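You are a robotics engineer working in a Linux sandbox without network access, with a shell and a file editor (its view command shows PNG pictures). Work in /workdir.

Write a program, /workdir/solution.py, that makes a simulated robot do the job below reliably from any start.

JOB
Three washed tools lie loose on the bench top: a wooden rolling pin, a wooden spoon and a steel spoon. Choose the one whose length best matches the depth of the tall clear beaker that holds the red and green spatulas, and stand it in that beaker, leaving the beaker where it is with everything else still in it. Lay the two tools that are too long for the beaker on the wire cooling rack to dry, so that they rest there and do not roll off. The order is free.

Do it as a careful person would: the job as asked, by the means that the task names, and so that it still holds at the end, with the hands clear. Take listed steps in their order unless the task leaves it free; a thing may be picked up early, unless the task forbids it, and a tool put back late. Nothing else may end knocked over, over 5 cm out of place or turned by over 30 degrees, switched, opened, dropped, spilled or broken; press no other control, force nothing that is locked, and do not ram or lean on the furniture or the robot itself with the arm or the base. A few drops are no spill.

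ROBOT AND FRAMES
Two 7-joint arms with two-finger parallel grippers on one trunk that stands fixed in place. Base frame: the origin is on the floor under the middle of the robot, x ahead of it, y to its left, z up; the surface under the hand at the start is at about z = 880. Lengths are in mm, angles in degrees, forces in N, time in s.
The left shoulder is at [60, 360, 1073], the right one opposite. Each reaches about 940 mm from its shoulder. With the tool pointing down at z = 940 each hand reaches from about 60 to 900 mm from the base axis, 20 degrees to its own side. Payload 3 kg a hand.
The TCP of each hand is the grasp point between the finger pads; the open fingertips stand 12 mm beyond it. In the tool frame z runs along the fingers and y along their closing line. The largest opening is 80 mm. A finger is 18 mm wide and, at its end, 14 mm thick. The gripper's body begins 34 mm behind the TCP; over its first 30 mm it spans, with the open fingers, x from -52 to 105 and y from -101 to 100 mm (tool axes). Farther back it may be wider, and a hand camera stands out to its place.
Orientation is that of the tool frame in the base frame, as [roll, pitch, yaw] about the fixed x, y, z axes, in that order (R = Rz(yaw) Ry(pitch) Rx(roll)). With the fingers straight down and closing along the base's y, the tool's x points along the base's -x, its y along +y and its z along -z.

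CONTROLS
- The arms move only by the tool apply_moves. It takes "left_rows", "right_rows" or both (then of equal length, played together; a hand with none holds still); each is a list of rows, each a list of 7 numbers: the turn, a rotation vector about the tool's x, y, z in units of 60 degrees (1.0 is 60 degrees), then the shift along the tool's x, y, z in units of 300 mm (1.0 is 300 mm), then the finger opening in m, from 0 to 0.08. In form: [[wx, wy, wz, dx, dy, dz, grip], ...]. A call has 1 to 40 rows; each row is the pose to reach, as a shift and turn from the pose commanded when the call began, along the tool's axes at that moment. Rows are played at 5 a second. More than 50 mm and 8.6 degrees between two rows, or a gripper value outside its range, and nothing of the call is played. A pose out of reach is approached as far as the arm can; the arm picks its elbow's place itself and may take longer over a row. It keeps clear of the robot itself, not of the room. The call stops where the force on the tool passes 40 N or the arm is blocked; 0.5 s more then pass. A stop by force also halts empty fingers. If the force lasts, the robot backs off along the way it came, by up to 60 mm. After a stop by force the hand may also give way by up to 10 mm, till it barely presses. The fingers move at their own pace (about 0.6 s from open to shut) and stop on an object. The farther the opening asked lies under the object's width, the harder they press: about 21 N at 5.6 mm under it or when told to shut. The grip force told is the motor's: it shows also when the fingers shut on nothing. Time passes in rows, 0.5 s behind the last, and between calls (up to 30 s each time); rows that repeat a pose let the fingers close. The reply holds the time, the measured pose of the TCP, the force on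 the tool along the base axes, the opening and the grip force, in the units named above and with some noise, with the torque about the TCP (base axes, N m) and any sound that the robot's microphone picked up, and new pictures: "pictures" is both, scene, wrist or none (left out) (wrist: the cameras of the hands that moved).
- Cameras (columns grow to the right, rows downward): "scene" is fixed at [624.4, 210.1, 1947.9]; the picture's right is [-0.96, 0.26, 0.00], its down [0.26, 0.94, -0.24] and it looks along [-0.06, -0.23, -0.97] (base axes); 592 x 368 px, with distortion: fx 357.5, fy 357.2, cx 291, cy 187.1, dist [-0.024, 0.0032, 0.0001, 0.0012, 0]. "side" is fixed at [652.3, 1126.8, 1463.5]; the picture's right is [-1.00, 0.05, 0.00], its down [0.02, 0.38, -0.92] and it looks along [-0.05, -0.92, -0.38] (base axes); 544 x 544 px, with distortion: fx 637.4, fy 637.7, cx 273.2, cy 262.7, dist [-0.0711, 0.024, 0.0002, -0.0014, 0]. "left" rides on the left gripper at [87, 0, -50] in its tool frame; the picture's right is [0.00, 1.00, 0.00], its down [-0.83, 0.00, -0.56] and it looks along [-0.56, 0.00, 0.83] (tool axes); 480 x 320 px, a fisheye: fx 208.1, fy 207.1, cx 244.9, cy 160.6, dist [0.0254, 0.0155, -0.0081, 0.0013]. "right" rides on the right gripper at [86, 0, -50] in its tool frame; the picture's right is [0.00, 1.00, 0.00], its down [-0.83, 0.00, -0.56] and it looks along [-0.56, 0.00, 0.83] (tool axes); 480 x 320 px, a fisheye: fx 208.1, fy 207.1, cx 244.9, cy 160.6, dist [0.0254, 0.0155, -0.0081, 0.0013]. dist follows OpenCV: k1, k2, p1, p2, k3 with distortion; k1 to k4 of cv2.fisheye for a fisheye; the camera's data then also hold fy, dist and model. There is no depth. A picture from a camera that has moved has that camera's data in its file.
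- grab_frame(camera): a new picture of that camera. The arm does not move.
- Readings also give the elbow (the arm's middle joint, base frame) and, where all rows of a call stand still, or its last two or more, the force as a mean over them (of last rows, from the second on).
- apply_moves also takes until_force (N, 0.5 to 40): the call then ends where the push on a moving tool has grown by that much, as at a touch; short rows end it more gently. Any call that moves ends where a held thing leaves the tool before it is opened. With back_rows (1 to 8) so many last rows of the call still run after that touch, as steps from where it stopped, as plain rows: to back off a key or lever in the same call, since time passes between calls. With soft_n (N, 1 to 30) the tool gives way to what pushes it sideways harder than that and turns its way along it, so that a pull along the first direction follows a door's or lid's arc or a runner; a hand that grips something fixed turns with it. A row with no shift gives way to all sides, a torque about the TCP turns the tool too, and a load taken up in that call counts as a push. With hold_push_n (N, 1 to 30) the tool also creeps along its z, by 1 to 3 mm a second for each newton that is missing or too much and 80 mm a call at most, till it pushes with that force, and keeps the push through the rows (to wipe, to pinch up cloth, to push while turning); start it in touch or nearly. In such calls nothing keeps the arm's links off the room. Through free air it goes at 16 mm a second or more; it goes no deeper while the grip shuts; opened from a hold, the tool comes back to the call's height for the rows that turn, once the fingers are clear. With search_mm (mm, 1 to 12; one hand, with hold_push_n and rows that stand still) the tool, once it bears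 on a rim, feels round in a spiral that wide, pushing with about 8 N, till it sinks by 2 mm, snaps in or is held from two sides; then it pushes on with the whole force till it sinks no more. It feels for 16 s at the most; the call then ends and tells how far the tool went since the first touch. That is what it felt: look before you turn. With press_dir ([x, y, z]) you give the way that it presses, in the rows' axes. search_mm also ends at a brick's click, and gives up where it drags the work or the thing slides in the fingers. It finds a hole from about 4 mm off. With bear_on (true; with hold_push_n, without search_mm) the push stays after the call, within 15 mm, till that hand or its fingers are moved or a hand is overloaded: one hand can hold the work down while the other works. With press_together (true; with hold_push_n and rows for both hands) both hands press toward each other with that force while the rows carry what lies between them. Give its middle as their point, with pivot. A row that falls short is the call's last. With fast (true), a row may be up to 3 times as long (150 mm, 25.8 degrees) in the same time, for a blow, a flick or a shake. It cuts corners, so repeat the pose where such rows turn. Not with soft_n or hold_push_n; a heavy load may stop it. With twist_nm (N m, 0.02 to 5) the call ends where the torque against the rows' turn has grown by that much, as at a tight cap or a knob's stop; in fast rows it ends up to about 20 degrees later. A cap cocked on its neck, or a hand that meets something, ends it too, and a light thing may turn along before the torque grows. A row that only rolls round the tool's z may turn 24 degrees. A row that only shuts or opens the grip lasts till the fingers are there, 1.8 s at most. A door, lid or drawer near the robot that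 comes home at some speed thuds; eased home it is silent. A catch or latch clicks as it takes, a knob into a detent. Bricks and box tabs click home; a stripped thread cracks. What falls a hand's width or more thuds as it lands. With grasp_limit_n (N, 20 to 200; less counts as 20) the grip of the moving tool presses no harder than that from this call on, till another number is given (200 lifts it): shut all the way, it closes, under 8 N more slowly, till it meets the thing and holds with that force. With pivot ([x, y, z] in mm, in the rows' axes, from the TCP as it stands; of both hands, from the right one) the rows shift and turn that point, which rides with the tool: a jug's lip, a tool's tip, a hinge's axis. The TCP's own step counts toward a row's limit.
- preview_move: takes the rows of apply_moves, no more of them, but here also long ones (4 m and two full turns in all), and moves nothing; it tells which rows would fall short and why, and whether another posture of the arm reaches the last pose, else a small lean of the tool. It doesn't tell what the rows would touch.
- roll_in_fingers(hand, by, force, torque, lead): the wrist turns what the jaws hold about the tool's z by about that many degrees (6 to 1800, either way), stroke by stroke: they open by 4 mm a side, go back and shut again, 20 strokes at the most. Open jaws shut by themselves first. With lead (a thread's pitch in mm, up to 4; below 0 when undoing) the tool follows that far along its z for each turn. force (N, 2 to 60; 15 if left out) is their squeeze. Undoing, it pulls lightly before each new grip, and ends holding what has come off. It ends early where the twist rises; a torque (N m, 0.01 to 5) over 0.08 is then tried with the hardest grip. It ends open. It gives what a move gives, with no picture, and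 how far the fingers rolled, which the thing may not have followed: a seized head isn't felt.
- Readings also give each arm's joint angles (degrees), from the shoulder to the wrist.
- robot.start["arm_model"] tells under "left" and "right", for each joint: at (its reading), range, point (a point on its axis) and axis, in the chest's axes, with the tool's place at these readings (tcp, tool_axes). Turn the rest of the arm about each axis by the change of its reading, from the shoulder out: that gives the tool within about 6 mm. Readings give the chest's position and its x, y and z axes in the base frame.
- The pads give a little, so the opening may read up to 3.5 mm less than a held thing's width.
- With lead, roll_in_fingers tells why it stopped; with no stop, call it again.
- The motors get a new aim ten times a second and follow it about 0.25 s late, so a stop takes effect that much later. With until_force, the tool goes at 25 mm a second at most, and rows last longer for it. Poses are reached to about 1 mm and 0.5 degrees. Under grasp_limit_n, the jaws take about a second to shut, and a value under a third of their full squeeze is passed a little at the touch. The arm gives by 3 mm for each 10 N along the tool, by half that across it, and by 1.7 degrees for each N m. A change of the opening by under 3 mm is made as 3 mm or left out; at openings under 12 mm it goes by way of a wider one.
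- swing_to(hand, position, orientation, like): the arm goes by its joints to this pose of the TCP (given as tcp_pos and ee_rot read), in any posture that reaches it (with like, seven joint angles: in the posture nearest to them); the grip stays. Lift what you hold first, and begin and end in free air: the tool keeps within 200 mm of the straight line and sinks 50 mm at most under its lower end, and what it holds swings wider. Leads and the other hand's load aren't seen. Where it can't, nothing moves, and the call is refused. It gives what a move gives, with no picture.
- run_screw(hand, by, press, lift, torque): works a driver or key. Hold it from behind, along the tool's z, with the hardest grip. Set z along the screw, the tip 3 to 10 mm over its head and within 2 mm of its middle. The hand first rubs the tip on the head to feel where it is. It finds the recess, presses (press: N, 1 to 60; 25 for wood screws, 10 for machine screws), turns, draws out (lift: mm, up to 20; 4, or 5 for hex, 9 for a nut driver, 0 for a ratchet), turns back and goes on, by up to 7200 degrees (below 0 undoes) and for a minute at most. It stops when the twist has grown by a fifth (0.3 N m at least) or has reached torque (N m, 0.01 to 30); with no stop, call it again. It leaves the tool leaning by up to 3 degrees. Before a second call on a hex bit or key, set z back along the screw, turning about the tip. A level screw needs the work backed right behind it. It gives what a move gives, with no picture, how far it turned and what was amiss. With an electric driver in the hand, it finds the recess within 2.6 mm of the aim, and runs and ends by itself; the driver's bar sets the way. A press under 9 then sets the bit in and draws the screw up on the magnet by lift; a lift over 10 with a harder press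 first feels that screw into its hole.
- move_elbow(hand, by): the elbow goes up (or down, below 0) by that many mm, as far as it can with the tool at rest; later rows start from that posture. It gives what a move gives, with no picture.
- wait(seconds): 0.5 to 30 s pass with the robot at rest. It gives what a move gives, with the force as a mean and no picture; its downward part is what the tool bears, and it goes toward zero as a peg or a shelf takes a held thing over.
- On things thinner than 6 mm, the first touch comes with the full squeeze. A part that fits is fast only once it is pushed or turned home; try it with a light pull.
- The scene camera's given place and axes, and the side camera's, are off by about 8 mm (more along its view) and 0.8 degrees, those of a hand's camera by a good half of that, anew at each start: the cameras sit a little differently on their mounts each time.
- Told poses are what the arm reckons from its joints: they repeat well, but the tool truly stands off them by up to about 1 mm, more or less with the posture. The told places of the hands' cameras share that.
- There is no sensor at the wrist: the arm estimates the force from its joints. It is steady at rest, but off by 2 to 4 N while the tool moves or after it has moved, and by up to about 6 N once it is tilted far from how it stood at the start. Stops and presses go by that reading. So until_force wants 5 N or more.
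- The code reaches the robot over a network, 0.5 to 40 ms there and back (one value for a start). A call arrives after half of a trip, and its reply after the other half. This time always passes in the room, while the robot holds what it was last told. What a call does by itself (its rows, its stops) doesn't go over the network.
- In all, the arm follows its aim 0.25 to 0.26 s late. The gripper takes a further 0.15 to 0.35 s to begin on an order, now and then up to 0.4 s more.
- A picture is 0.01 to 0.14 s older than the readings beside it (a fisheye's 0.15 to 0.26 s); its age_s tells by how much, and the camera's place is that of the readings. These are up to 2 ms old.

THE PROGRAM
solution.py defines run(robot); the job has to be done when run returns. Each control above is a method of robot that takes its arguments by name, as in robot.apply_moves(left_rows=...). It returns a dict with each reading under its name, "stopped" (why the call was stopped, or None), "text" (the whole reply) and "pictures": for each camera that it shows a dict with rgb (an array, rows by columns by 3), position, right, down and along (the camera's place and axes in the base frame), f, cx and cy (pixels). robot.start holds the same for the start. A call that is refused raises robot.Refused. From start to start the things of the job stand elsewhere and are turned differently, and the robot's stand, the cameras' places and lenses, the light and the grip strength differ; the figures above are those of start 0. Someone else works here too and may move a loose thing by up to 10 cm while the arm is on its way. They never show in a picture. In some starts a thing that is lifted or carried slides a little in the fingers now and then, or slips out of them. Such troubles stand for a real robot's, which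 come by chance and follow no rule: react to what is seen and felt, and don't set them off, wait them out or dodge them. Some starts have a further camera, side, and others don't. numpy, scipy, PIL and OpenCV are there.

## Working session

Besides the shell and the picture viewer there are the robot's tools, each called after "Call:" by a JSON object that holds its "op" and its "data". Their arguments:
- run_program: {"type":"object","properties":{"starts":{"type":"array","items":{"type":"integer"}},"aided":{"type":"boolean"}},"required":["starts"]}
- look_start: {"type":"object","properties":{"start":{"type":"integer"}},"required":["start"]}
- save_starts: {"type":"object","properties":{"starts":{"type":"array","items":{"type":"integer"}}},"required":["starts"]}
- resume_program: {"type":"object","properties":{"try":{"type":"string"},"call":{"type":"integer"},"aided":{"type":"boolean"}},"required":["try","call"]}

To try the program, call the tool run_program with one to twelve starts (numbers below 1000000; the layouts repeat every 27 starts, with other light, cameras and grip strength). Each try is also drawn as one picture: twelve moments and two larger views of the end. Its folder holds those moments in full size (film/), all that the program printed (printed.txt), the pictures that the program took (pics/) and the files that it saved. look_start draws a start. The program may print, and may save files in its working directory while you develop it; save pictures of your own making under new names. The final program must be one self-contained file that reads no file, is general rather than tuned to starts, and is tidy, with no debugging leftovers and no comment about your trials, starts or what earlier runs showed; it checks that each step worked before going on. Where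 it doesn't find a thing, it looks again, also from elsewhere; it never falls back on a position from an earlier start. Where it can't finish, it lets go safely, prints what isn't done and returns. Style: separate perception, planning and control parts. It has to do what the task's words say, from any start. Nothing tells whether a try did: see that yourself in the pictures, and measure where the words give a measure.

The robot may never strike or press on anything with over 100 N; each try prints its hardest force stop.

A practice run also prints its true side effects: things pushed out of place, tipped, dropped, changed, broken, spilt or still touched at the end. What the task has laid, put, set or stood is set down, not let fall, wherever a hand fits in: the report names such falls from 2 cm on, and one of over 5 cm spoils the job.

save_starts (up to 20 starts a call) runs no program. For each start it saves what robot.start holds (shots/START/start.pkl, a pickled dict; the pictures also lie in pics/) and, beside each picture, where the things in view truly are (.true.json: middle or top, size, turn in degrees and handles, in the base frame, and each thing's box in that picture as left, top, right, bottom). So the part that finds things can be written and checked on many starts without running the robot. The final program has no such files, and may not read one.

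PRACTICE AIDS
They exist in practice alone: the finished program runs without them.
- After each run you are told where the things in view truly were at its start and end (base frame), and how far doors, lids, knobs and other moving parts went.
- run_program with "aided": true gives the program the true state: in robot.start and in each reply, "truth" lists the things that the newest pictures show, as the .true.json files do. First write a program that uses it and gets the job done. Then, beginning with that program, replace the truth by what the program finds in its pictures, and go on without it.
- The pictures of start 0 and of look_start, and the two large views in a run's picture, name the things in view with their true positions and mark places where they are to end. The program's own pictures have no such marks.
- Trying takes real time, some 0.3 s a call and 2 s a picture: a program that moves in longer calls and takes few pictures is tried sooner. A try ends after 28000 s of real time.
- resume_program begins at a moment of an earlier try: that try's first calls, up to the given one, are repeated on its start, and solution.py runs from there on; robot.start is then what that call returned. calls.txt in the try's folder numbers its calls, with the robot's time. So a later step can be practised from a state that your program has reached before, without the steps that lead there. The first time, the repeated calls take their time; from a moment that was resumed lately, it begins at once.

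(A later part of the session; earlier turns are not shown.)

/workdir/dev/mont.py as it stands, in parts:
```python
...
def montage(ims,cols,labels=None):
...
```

View /tmp/a.png

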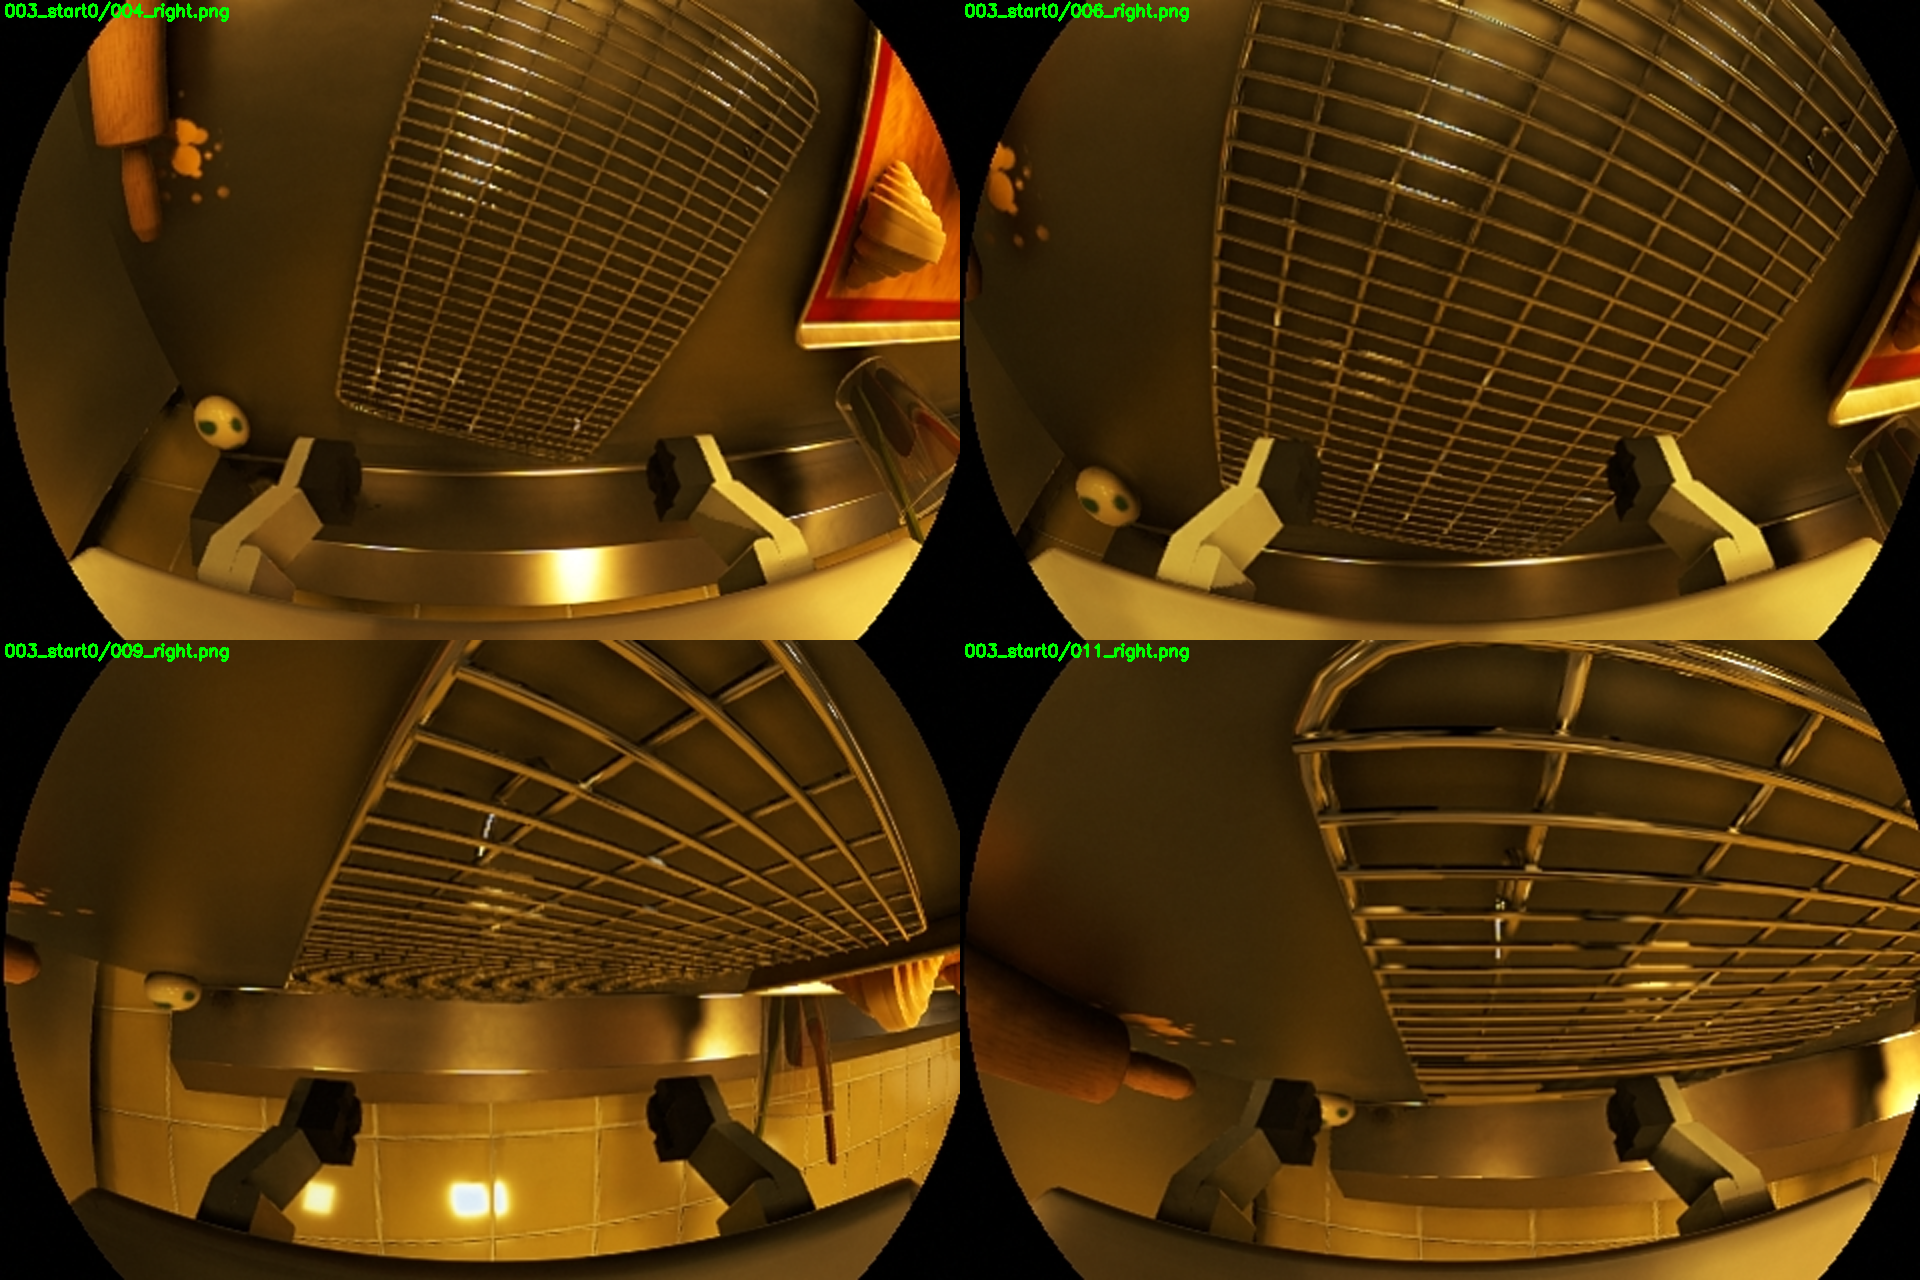

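View /tmp/b.png

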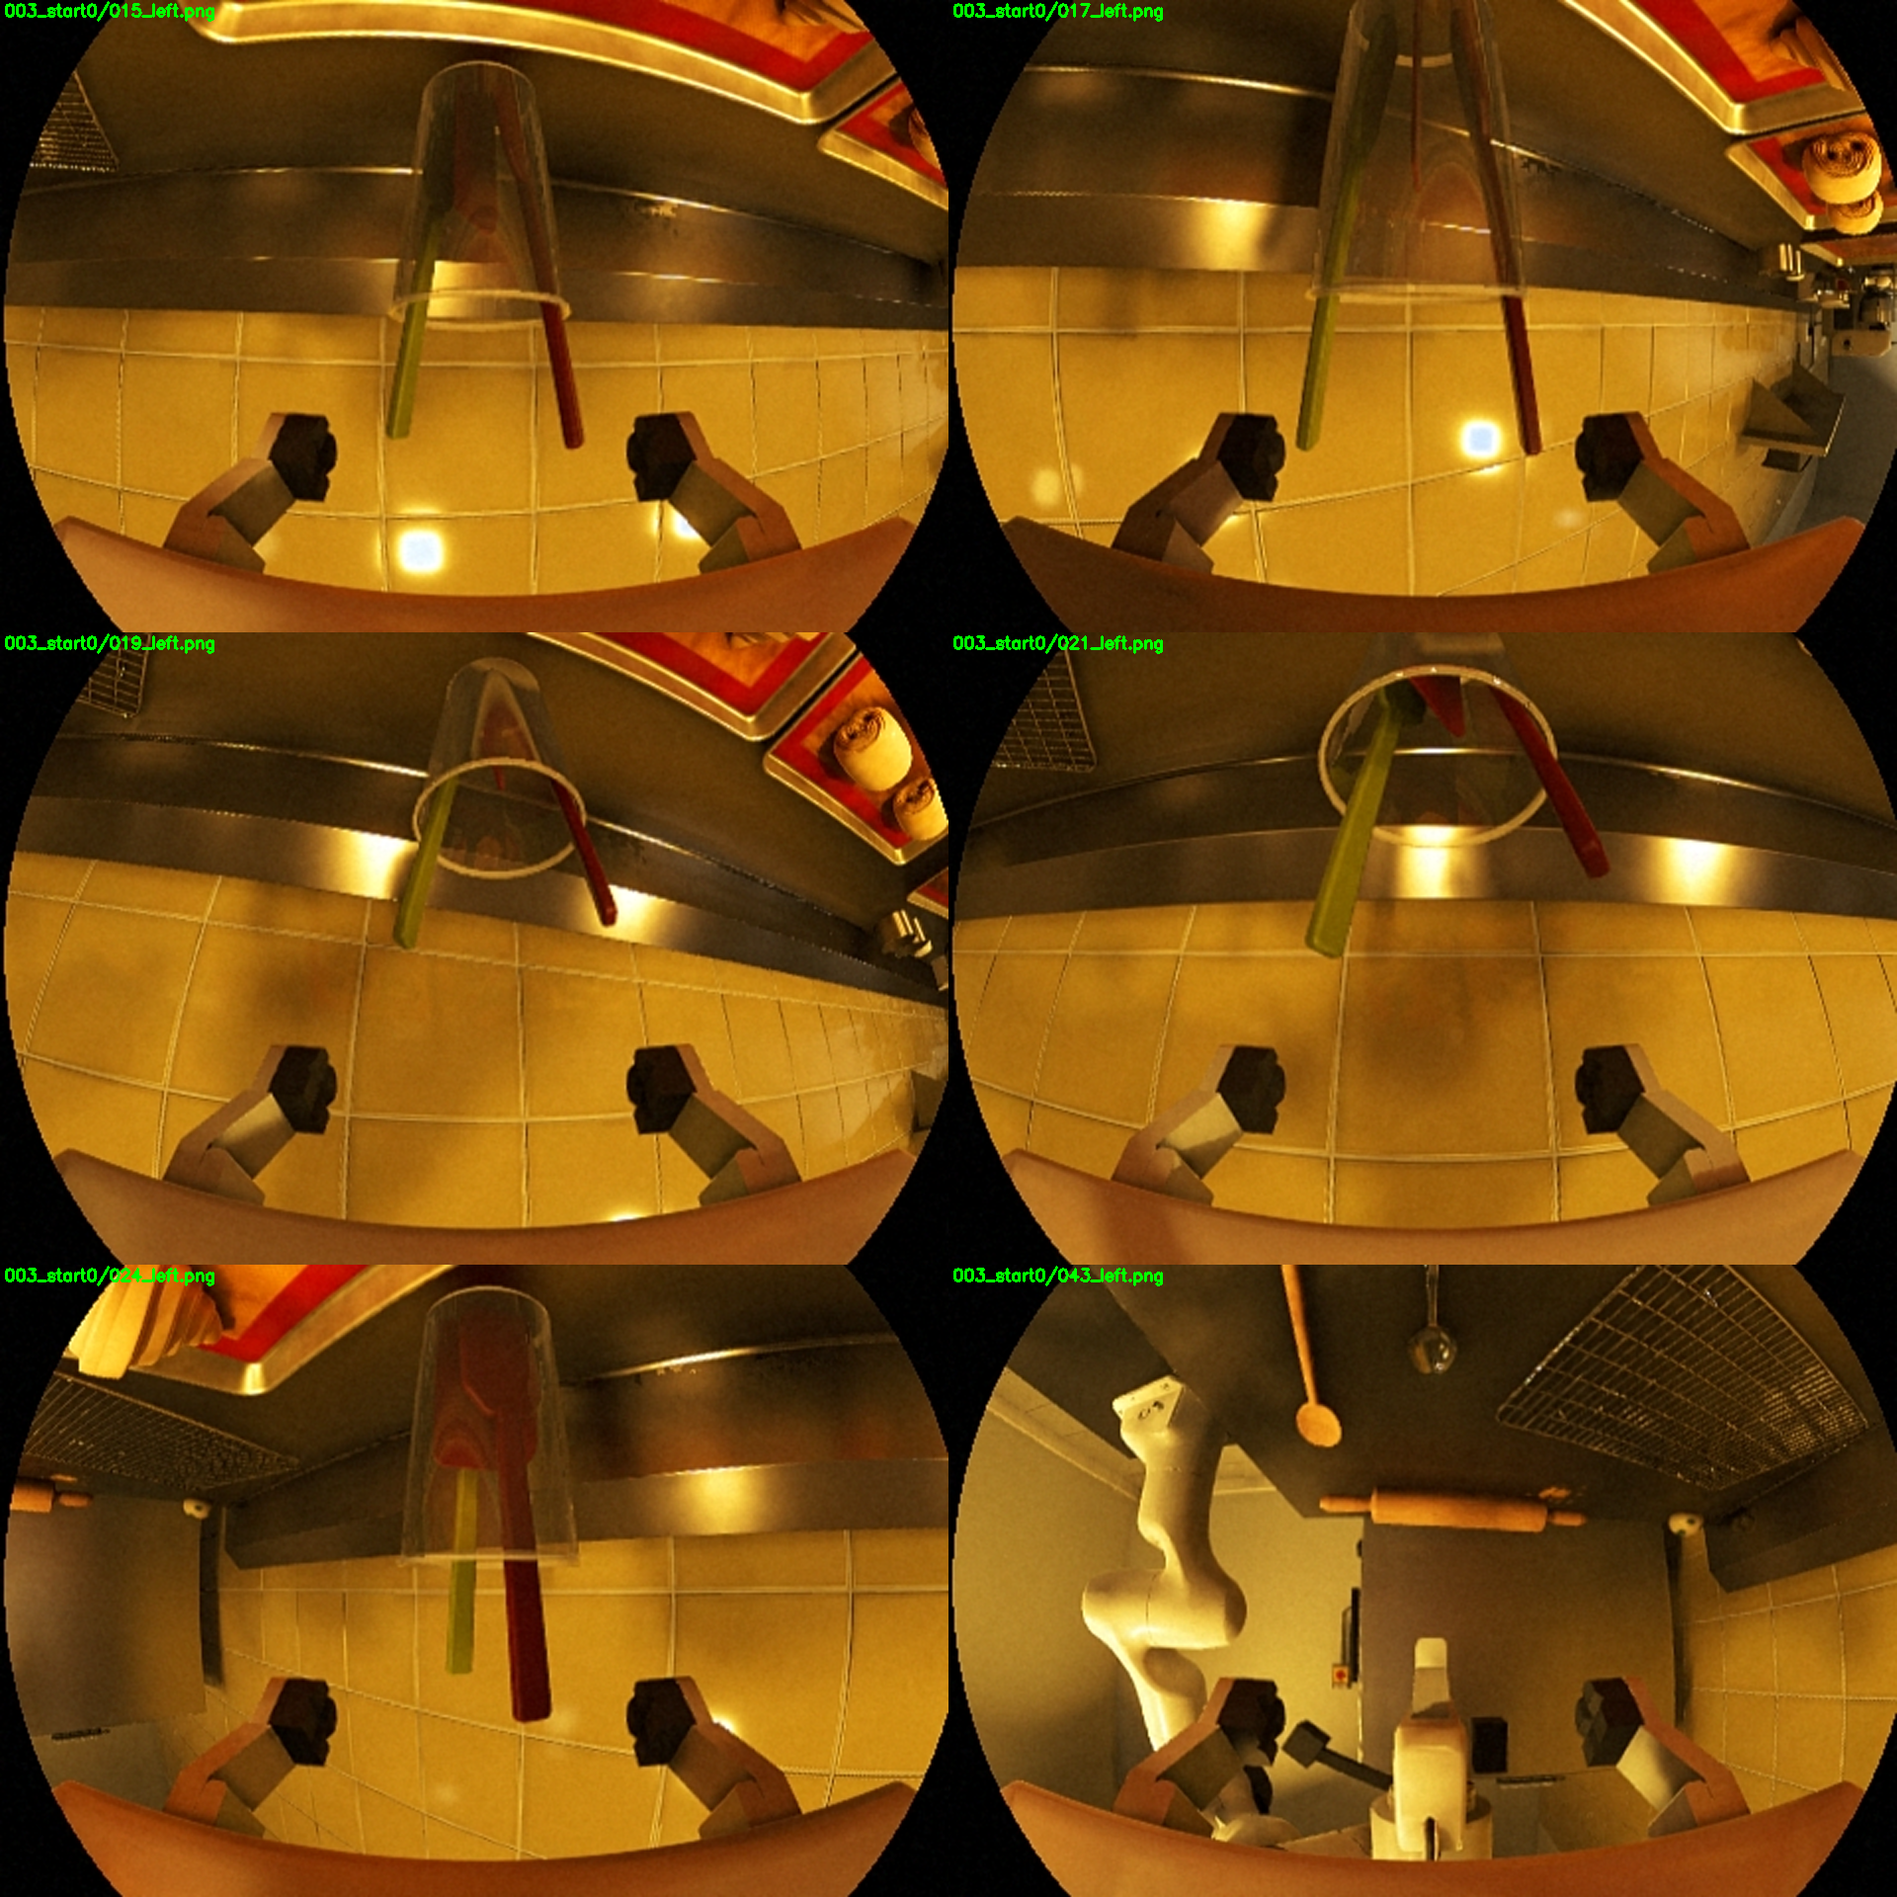

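View /tmp/c.png

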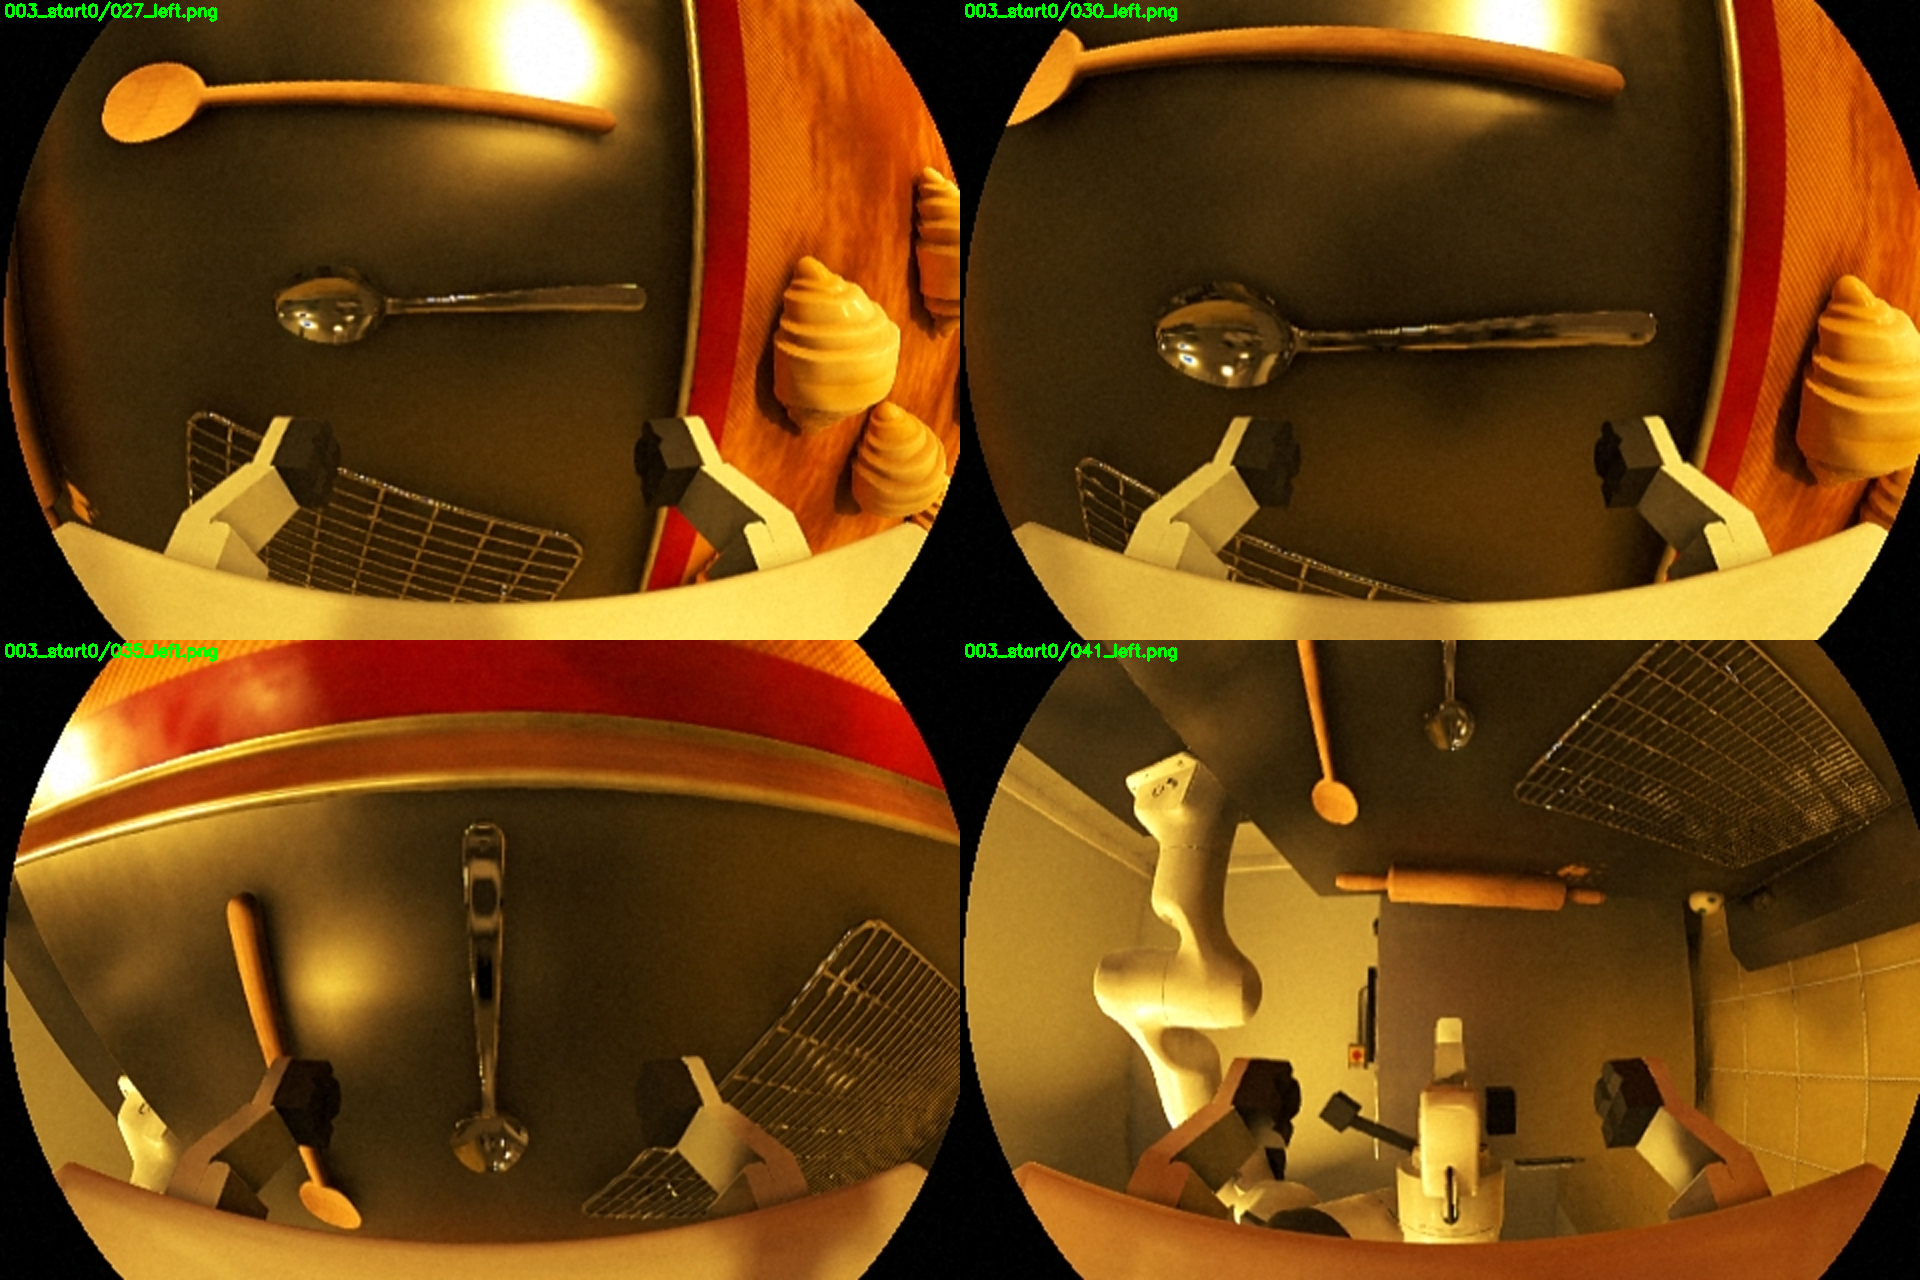

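```bash
cd /workdir; grep -ho '{"name": "bowl scraper[^}]*}' shots/{3,7,12}/pics/*.true.json | sort -u;  grep -ho '{"name": "\(mouldy\|oven\|cooling\)[^}]*}' shots/{2,5,20}/pics/*.true.json | sort -u
cat > dev/cam.py <<'E'
import numpy as np, cv2, pickle, json
def project(p,X):
    X=np.asarray(X,float); d=X-p['position']
    x=d@p['right']; y=d@p['down']; z=d@p['along']; k=p['dist']
    if p['model']=='fisheye':
        r=np.hypot(x,y)+1e-9; t=np.arctan2(r,z); t2=t*t
        s=t*(1+t2*(k[0]+t2*(k[1]+t2*(k[2]+t2*k[3]))))/r
        u=x*s; v=y*s
    else:
        a=x/z;b=y/z;r2=a*a+b*b; s=1+r2*(k[0]+r2*(k[1]+r2*k[4]))
        u=a*s+2*k[2]*a*b+k[3]*(r2+2*a*a); v=b*s+k[2]*(r2+2*b*b)+2*k[3]*a*b
    return np.stack([u*p['f']+p['cx'],v*p['fy']+p['cy']],-1)
def ray(p,uv):
    uv=np.asarray(uv,float).reshape(-1,1,2); K=np.array([[p['f'],0,p['cx']],[0,p['fy'],p['cy']],[0,0,1]])
    n=(cv2.fisheye.undistortPoints(uv,K,np.array(p['dist'])) if p['model']=='fisheye' else cv2.undistortPoints(uv,K,np.array(p['dist']))).reshape(-1,2)
    d=n[:,:1]*p['right']+n[:,1:]*p['down']+p['along']
    return (d/np.linalg.norm(d,axis=1,keepdims=True)).squeeze()
def tri(obs):
    A=np.zeros((3,3));b=np.zeros(3)
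    for p,uv in obs:
        d=ray(p,uv);M=np.eye(3)-np.outer(d,d);A+=M;b+=M@p['position']
    return np.linalg.solve(A,b)
def plane(p,o,a,b,na,nb,res=1):
    I,J=np.meshgrid(np.arange(na)*res,np.arange(nb)*res)
    X=np.array(o)+I[...,None]*np.array(a)+J[...,None]*np.array(b)
    uv=project(p,X).astype(np.float32)
    return cv2.remap(p['rgb'],uv[...,0],uv[...,1],cv2.INTER_CUBIC)
def load(f):
    d=json.load(open(f.replace('.png','.json')))
    d={k:(np.array(v) if isinstance(v,list) else v) for k,v in d.items()}
    d['rgb']=cv2.imread(f)[...,::-1].copy(); return d
E
cat > /tmp/t.py <<'E'
import sys; sys.path.insert(0,'dev')
from cam import *; from mont import montage
P='runs/003_start0/pics/'
ims=[]
def grid(im,o,res,step,sa,sb):
    im=np.ascontiguousarray(im[...,::-1]); 
    for k in range(0,im.shape[1],int(step/res)):
        cv2.line(im,(k,0),(k,8),(255,255,0),1); cv2.putText(im,str(int(o[0]+sa*k*res)),(k+2,20),0,0.4,(255,255,0))
    for k in range(0,im.shape[0],int(step/res)):
        cv2.line(im,(0,k),(8,k),(255,255,0),1); cv2.putText(im,str(int(o[1]+sb*k*res)),(10,k+4),0,0.4,(255,255,0))
    return im
g=lambda im:(255*(im/255.)**0.55).astype(np.uint8)
a=np.radians(32); u=np.array([np.cos(a),np.sin(a),0]); v=np.array([-np.sin(a),np.cos(a),0]); c=np.array([890,253,0.])
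for f in ['017_left.png','015_left.png','019_left.png']:
    p=load(P+f)
    ims.append(grid(g(plane(p,c+v*80+[0,0,1150],-v,[0,0,-1],480,860,1/3)),(80,1150),1/3,20,-1,-1))
p=load(P+'024_left.png'); ims.append(grid(g(plane(p,c-u*80+[0,0,1150],u,[0,0,-1],480,860,1/3)),(-80,1150),1/3,20,1,-1))
cv2.imwrite('/tmp/a.png',montage(ims,4))
ims=[]
for f in ['shots/0/pics/000_scene.png','shots/0/pics/000_right.png']:
    p=load(f); ims.append(grid(g(plane(p,[1100,300,880],[0,-1,0],[-1,0,0],1000,1000)),(300,1100),1,100,-1,-1))
cv2.imwrite('/tmp/b.png',montage(ims,2))
E
python3 /tmp/t.py
```

```text
{"name": "bowl scraper", "centre": [891.0, 252.0, 938.0], "size": [72.0, 108.0, 2.0], "yaw": 32.0, "tilt": 90, "foot_top_z": [884.0, 992.0], "box": [277, 184, 301, 239]}
{"name": "bowl scraper", "centre": [891.0, 252.0, 938.0], "size": [72.0, 108.0, 2.0], "yaw": 32.0, "tilt": 90, "foot_top_z": [884.0, 992.0], "box": [324, 292, 334, 322]}
{"name": "bowl scraper", "centre": [891.0, 252.0, 938.0], "size": [72.0, 108.0, 2.0], "yaw": 32.0, "tilt": 90, "foot_top_z": [884.0, 992.0], "box": [417, 193, 442, 232]}
{"name": "bowl scraper", "centre": [891.0, 252.0, 938.0], "size": [72.0, 108.0, 2.0], "yaw": 32.0, "tilt": 90, "foot_top_z": [884.0, 992.0], "box": [71, 304, 111, 350]}
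{"name": "bowl scraper", "centre": [891.0, 352.0, 938.0], "size": [72.0, 108.0, 2.0], "yaw": 32.0, "tilt": 90, "foot_top_z": [884.0, 992.0], "box": [283, 192, 304, 239]}
{"name": "bowl scraper", "centre": [891.0, 352.0, 938.0], "size": [72.0, 108.0, 2.0], "yaw": 32.0, "tilt": 90, "foot_top_z": [884.0, 992.0], "box": [302, 202, 314, 227]}
{"name": "bowl scraper", "centre": [891.0, 352.0, 938.0], "size": [72.0, 108.0, 2.0], "yaw": 32.0, "tilt": 90, "foot_top_z": [884.0, 992.0], "box": [404, 207, 429, 246]}
{"name": "bowl scraper", "centre": [891.0, 352.0, 938.0], "size": [72.0, 108.0, 2.0], "yaw": 32.0, "tilt": 90, "foot_top_z": [884.0, 992.0], "box": [408, 117, 439, 127]}
{"name": "bowl scraper", "centre": [891.0, 352.0, 938.0], "size": [72.0, 108.0, 2.0], "yaw": 32.0, "tilt": 90, "foot_top_z": [884.0, 992.0], "box": [409, 212, 433, 249]}
{"name": "bowl scraper", "centre": [891.0, 352.0, 938.0], "size": [72.0, 108.0, 2.0], "yaw": 32.0, "tilt": 90, "foot_top_z": [884.0, 992.0], "box": [427, 131, 460, 144]}
{"name": "bowl scraper", "centre": [891.0, 352.0, 938.0], "size": [72.0, 108.0, 2.0], "yaw": 32.0, "tilt": 90, "foot_top_z": [884.0, 992.0], "box": [77, 302, 115, 345]}
{"name": "bowl scraper", "centre": [891.0, 352.0, 938.0], "size": [72.0, 108.0, 2.0], "yaw": 32.0, "tilt": 90, "foot_top_z": [884.0, 992.0], "box": [78, 307, 126, 361]}
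{"name": "cooling rack", "centre": [723.0, -20.0, 889.0], "size": [400.0, 260.0, 18.0], "yaw": 176.0, "tilt": 0, "foot_top_z": [880.0, 898.0], "box": [181, 164, 304, 309]}
{"name": "cooling rack", "centre": [723.0, -20.0, 889.0], "size": [400.0, 260.0, 18.0], "yaw": 176.0, "tilt": 0, "foot_top_z": [880.0, 898.0], "box": [188, 243, 347, 311]}
{"name": "cooling rack", "centre": [723.0, -20.0, 889.0], "size": [400.0, 260.0, 18.0], "yaw": 176.0, "tilt": 0, "foot_top_z": [880.0, 898.0], "box": [238, 38, 417, 241]}
{"name": "cooling rack", "centre": [723.0, -20.0, 889.0], "size": [400.0, 260.0, 18.0], "yaw": 176.0, "tilt": 0, "foot_top_z": [880.0, 898.0], "box": [39, 68, 183, 245]}
{"name": "cooling rack", "centre": [759.0, -143.0, 889.0], "size": [400.0, 260.0, 18.0], "yaw": 107.0, "tilt": 0, "foot_top_z": [880.0, 898.0], "box": [186, 257, 309, 320]}
{"name": "cooling rack", "centre": [759.0, -143.0, 889.0], "size": [400.0, 260.0, 18.0], "yaw": 107.0, "tilt": 0, "foot_top_z": [880.0, 898.0], "box": [226, 76, 439, 238]}
{"name": "cooling rack", "centre": [759.0, -143.0, 889.0], "size": [400.0, 260.0, 18.0], "yaw": 107.0, "tilt": 0, "foot_top_z": [880.0, 898.0], "box": [259, 79, 381, 175]}
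{"name": "cooling rack", "centre": [759.0, -143.0, 889.0], "size": [400.0, 260.0, 18.0], "yaw": 107.0, "tilt": 0, "foot_top_z": [880.0, 898.0], "box": [88, 135, 249, 236]}
{"name": "mouldy bun", "centre": [924.0, -301.0, 898.0], "corners": [[955.0, -285.0, 899.0], [904.0, -273.0, 893.0], [897.0, -320.0, 893.0], [941.0, -330.0, 899.0]], "top_z": 919.0, "box": [121, 261, 146, 285]}
{"name": "mouldy bun", "centre": [924.0, -301.0, 898.0], "corners": [[955.0, -285.0, 899.0], [904.0, -273.0, 893.0], [897.0, -320.0, 893.0], [941.0, -330.0, 899.0]], "top_z": 919.0, "box": [173, 227, 194, 251]}
{"name": "mouldy bun", "centre": [924.0, -301.0, 898.0], "corners": [[955.0, -285.0, 899.0], [904.0, -273.0, 893.0], [897.0, -320.0, 893.0], [941.0, -330.0, 899.0]], "top_z": 919.0, "box": [58, 217, 79, 239]}
{"name": "mouldy bun", "centre": [924.0, -301.0, 898.0], "corners": [[955.0, -285.0, 899.0], [904.0, -273.0, 893.0], [897.0, -320.0, 893.0], [941.0, -330.0, 899.0]], "top_z": 919.0}
{"name": "mouldy bun", "centre": [924.0, -451.0, 898.0], "corners": [[955.0, -435.0, 899.0], [904.0, -423.0, 893.0], [897.0, -470.0, 893.0], [941.0, -480.0, 899.0]], "top_z": 919.0, "box": [181, 221, 211, 246]}
{"name": "mouldy bun", "centre": [924.0, -451.0, 898.0], "corners": [[955.0, -435.0, 899.0], [904.0, -423.0, 893.0], [897.0, -470.0, 893.0], [941.0, -480.0, 899.0]], "top_z": 919.0, "box": [256, 239, 274, 252]}
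{"name": "mouldy bun", "centre": [924.0, -451.0, 898.0], "corners": [[955.0, -435.0, 899.0], [904.0, -423.0, 893.0], [897.0, -470.0, 893.0], [941.0, -480.0, 899.0]], "top_z": 919.0, "box": [393, 71, 411, 90]}
{"name": "mouldy bun", "centre": [924.0, -451.0, 898.0], "corners": [[955.0, -435.0, 899.0], [904.0, -423.0, 893.0], [897.0, -470.0, 893.0], [941.0, -480.0, 899.0]], "top_z": 919.0, "box": [89, 217, 107, 235]}
{"name": "oven temperature dial", "centre": [339.0, -755.0, 884.0], "handles": [[336.0, -755.0, 884.0]], "moves": "turns", "axis": [1.0, 0.0, 0.0], "pivot": [350.0, -755.0, 884.0], "now": 0.0, "shut_open": [0.0, 260.0], "box": [26, 20, 60, 49]}
{"name": "oven temperature dial", "centre": [339.0, -755.0, 884.0], "handles": [[336.0, -755.0, 884.0]], "moves": "turns", "axis": [1.0, 0.0, 0.0], "pivot": [350.0, -755.0, 884.0], "now": 0.0, "shut_open": [0.0, 260.0], "box": [400, 258, 406, 270]}
{"name": "oven temperature dial", "centre": [339.0, -755.0, 884.0], "handles": [[336.0, -755.0, 884.0]], "moves": "turns", "axis": [1.0, 0.0, 0.0], "pivot": [350.0, -755.0, 884.0], "now": 0.0, "shut_open": [0.0, 260.0], "box": [482, 238, 497, 244]}
{"name": "oven temperature dial", "centre": [339.0, -755.0, 884.0], "handles": [[336.0, -755.0, 884.0]], "moves": "turns", "axis": [1.0, 0.0, 0.0], "pivot": [350.0, -755.0, 884.0], "now": 0.0, "shut_open": [0.0, 260.0]}
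```

View /tmp/a.png

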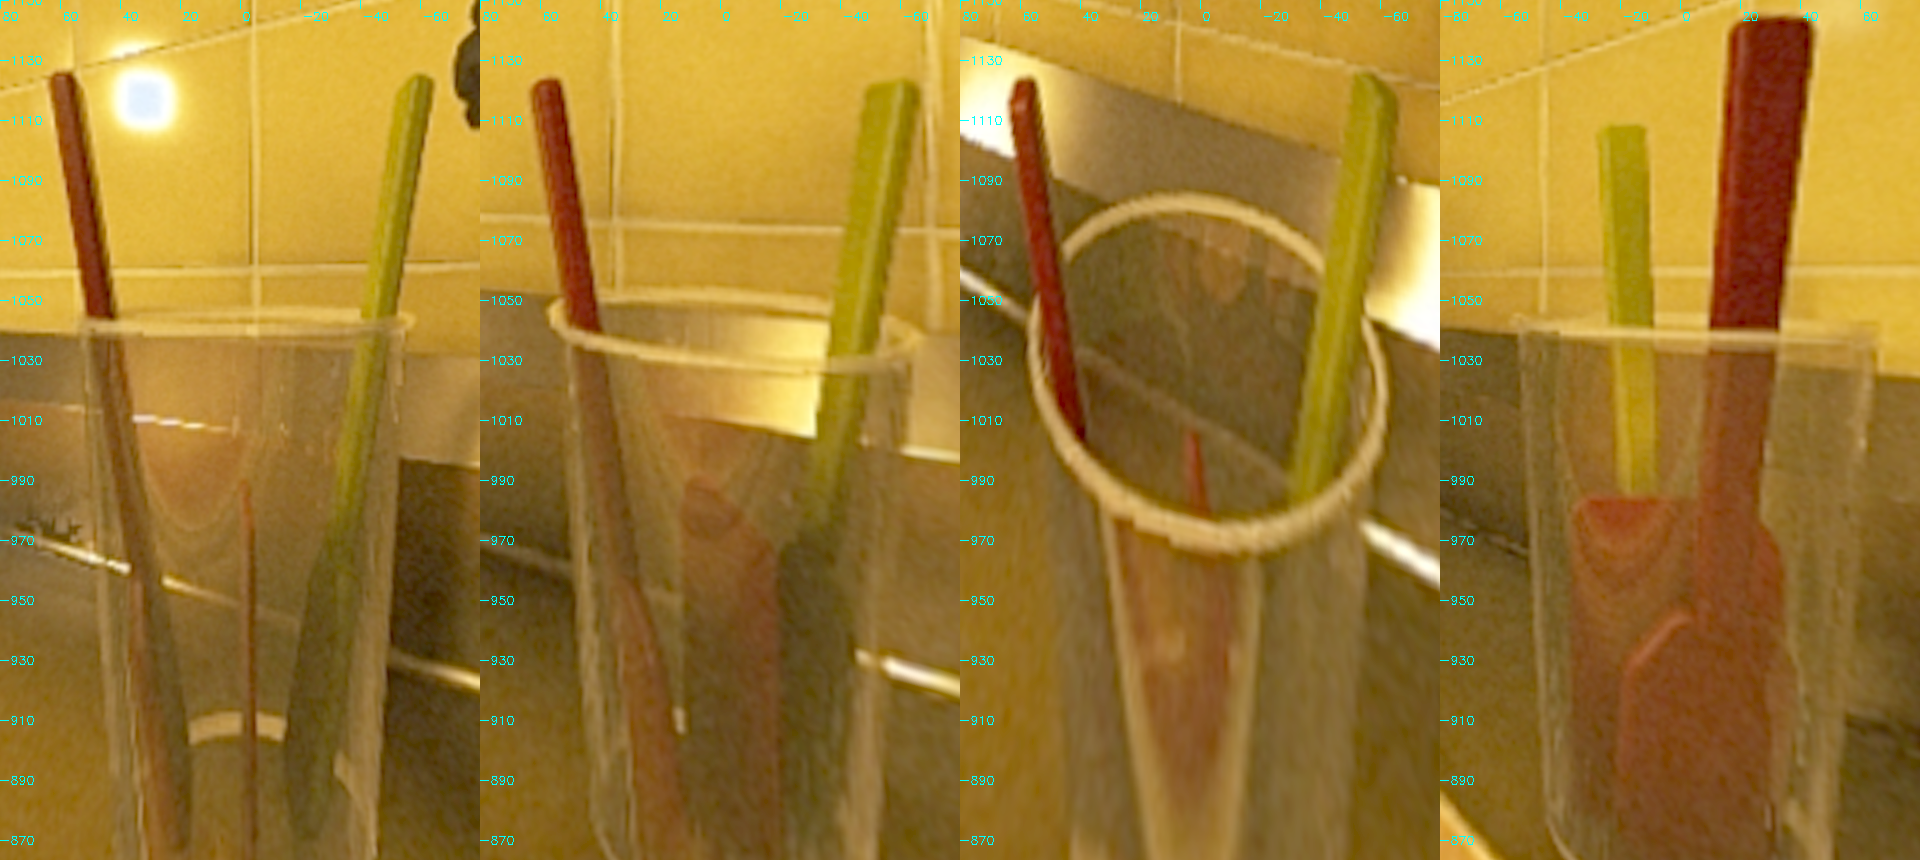

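View /tmp/b.png

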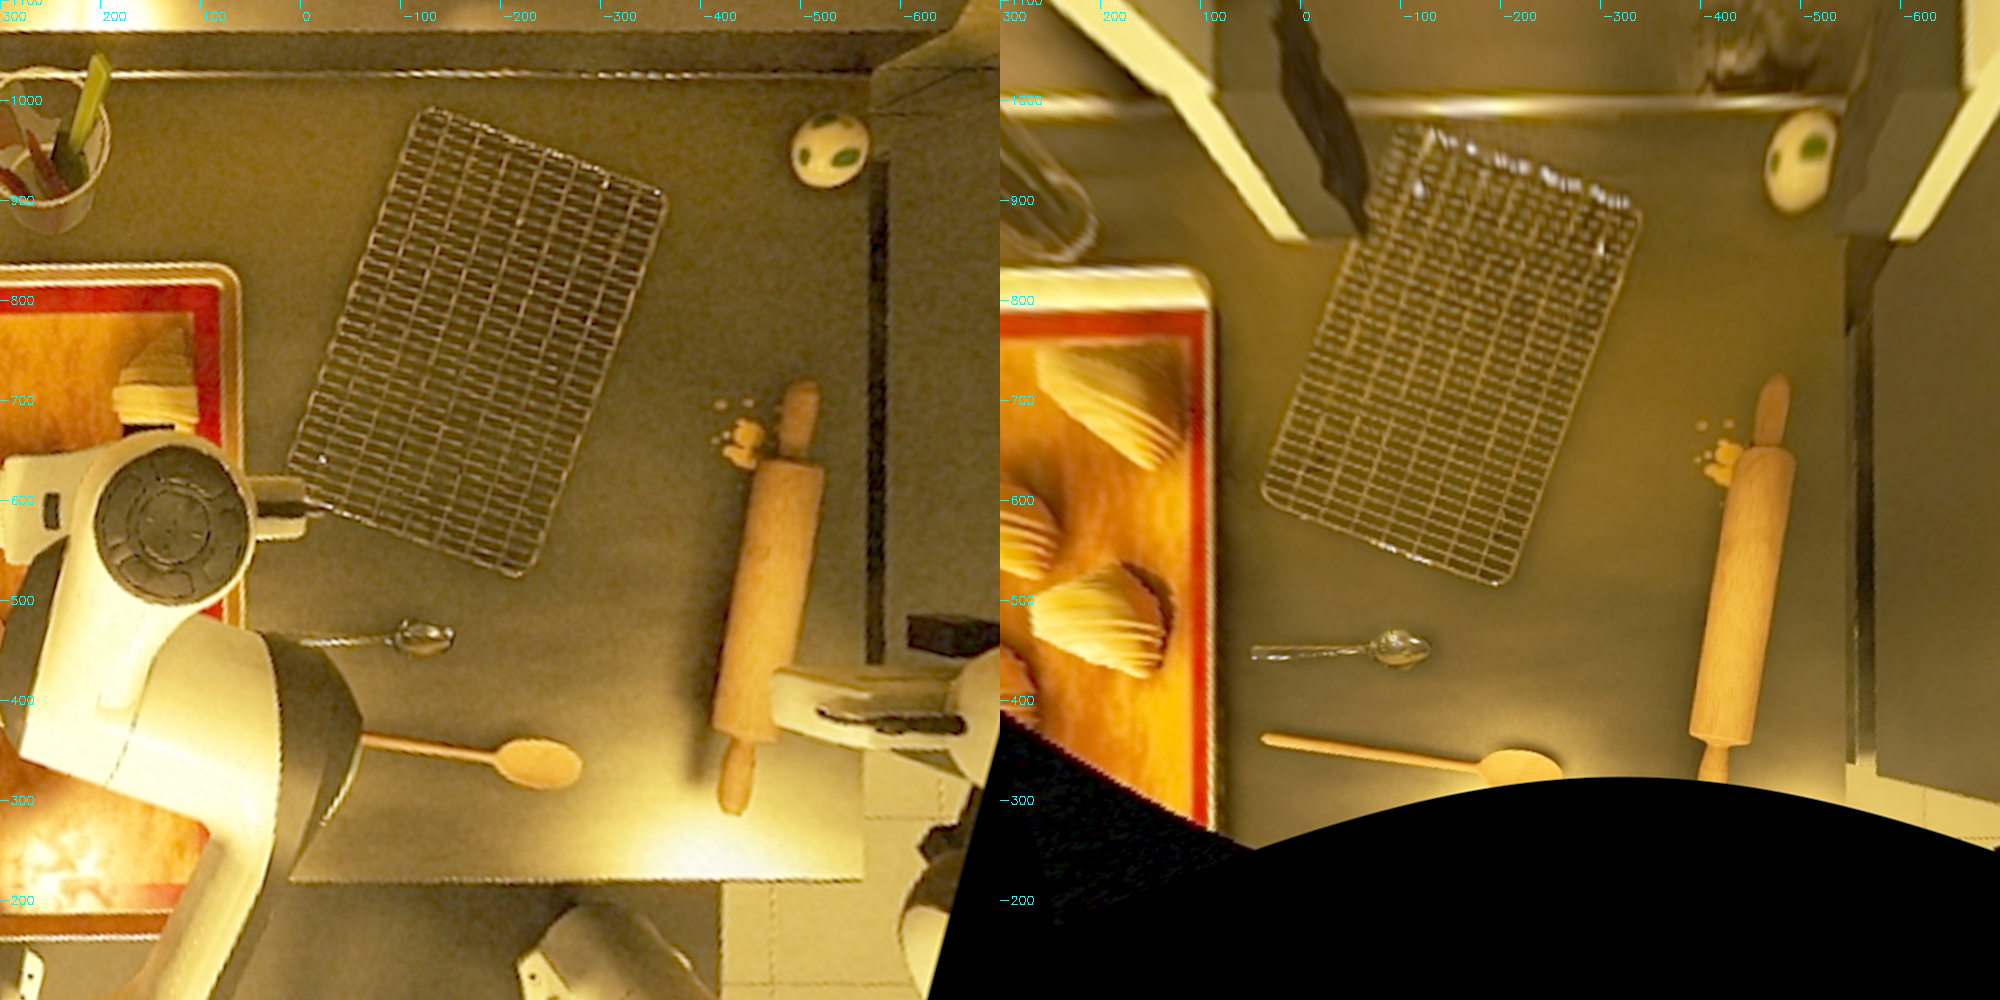

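```bash
cd /workdir; cat > /tmp/t.py <<'E'
import sys; sys.path.insert(0,'dev')
from cam import *; from mont import montage
P='runs/003_start0/pics/'
def grid(im,o,res,step,sa,sb):
    im=np.ascontiguousarray(im[...,::-1]); 
    for k in range(0,im.shape[1],int(step/res)):
        cv2.line(im,(k,0),(k,8),(255,255,0),1); cv2.putText(im,str(int(o[0]+sa*k*res)),(k+2,20),0,0.4,(255,255,0))
    for k in range(0,im.shape[0],int(step/res)):
        cv2.line(im,(0,k),(8,k),(255,255,0),1); cv2.putText(im,str(int(o[1]+sb*k*res)),(10,k+4),0,0.4,(255,255,0))
    return im
g=lambda im:(255*(im/255.)**0.55).astype(np.uint8)
ims=[]
for f in [P+'043_left.png',P+'000_side.png',P+'000_right.png',P+'000_scene.png']:
    p=load(f); ims.append(grid(g(plane(p,[1150,-600,1600],[-1,0,0],[0,0,-1],500,500,2)),(1150,1600),2,100,-1,-1))
for s in (5,9,16,2):
    p=load(f'shots/{s}/pics/000_scene.png'); sh={5:(50,0),9:(50,-50),16:(0,50),2:(0,50)}[s]
    ims.append(grid(g(plane(p,[1150+sh[0],-600+sh[1],1600],[-1,0,0],[0,0,-1],500,500,2)),(1150,1600),2,100,-1,-1))
for s in (5,9,16,2):
    p=load(f'shots/{s}/pics/000_right.png'); sh={5:(50,0),9:(50,-50),16:(0,50),2:(0,50)}[s]
    ims.append(grid(g(plane(p,[1150+sh[0],-600+sh[1],1600],[-1,0,0],[0,0,-1],500,500,2)),(1150,1600),2,100,-1,-1))
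cv2.imwrite('/tmp/b.png',montage(ims,4))
E
python3 /tmp/t.py
```

```text
(no output)
```

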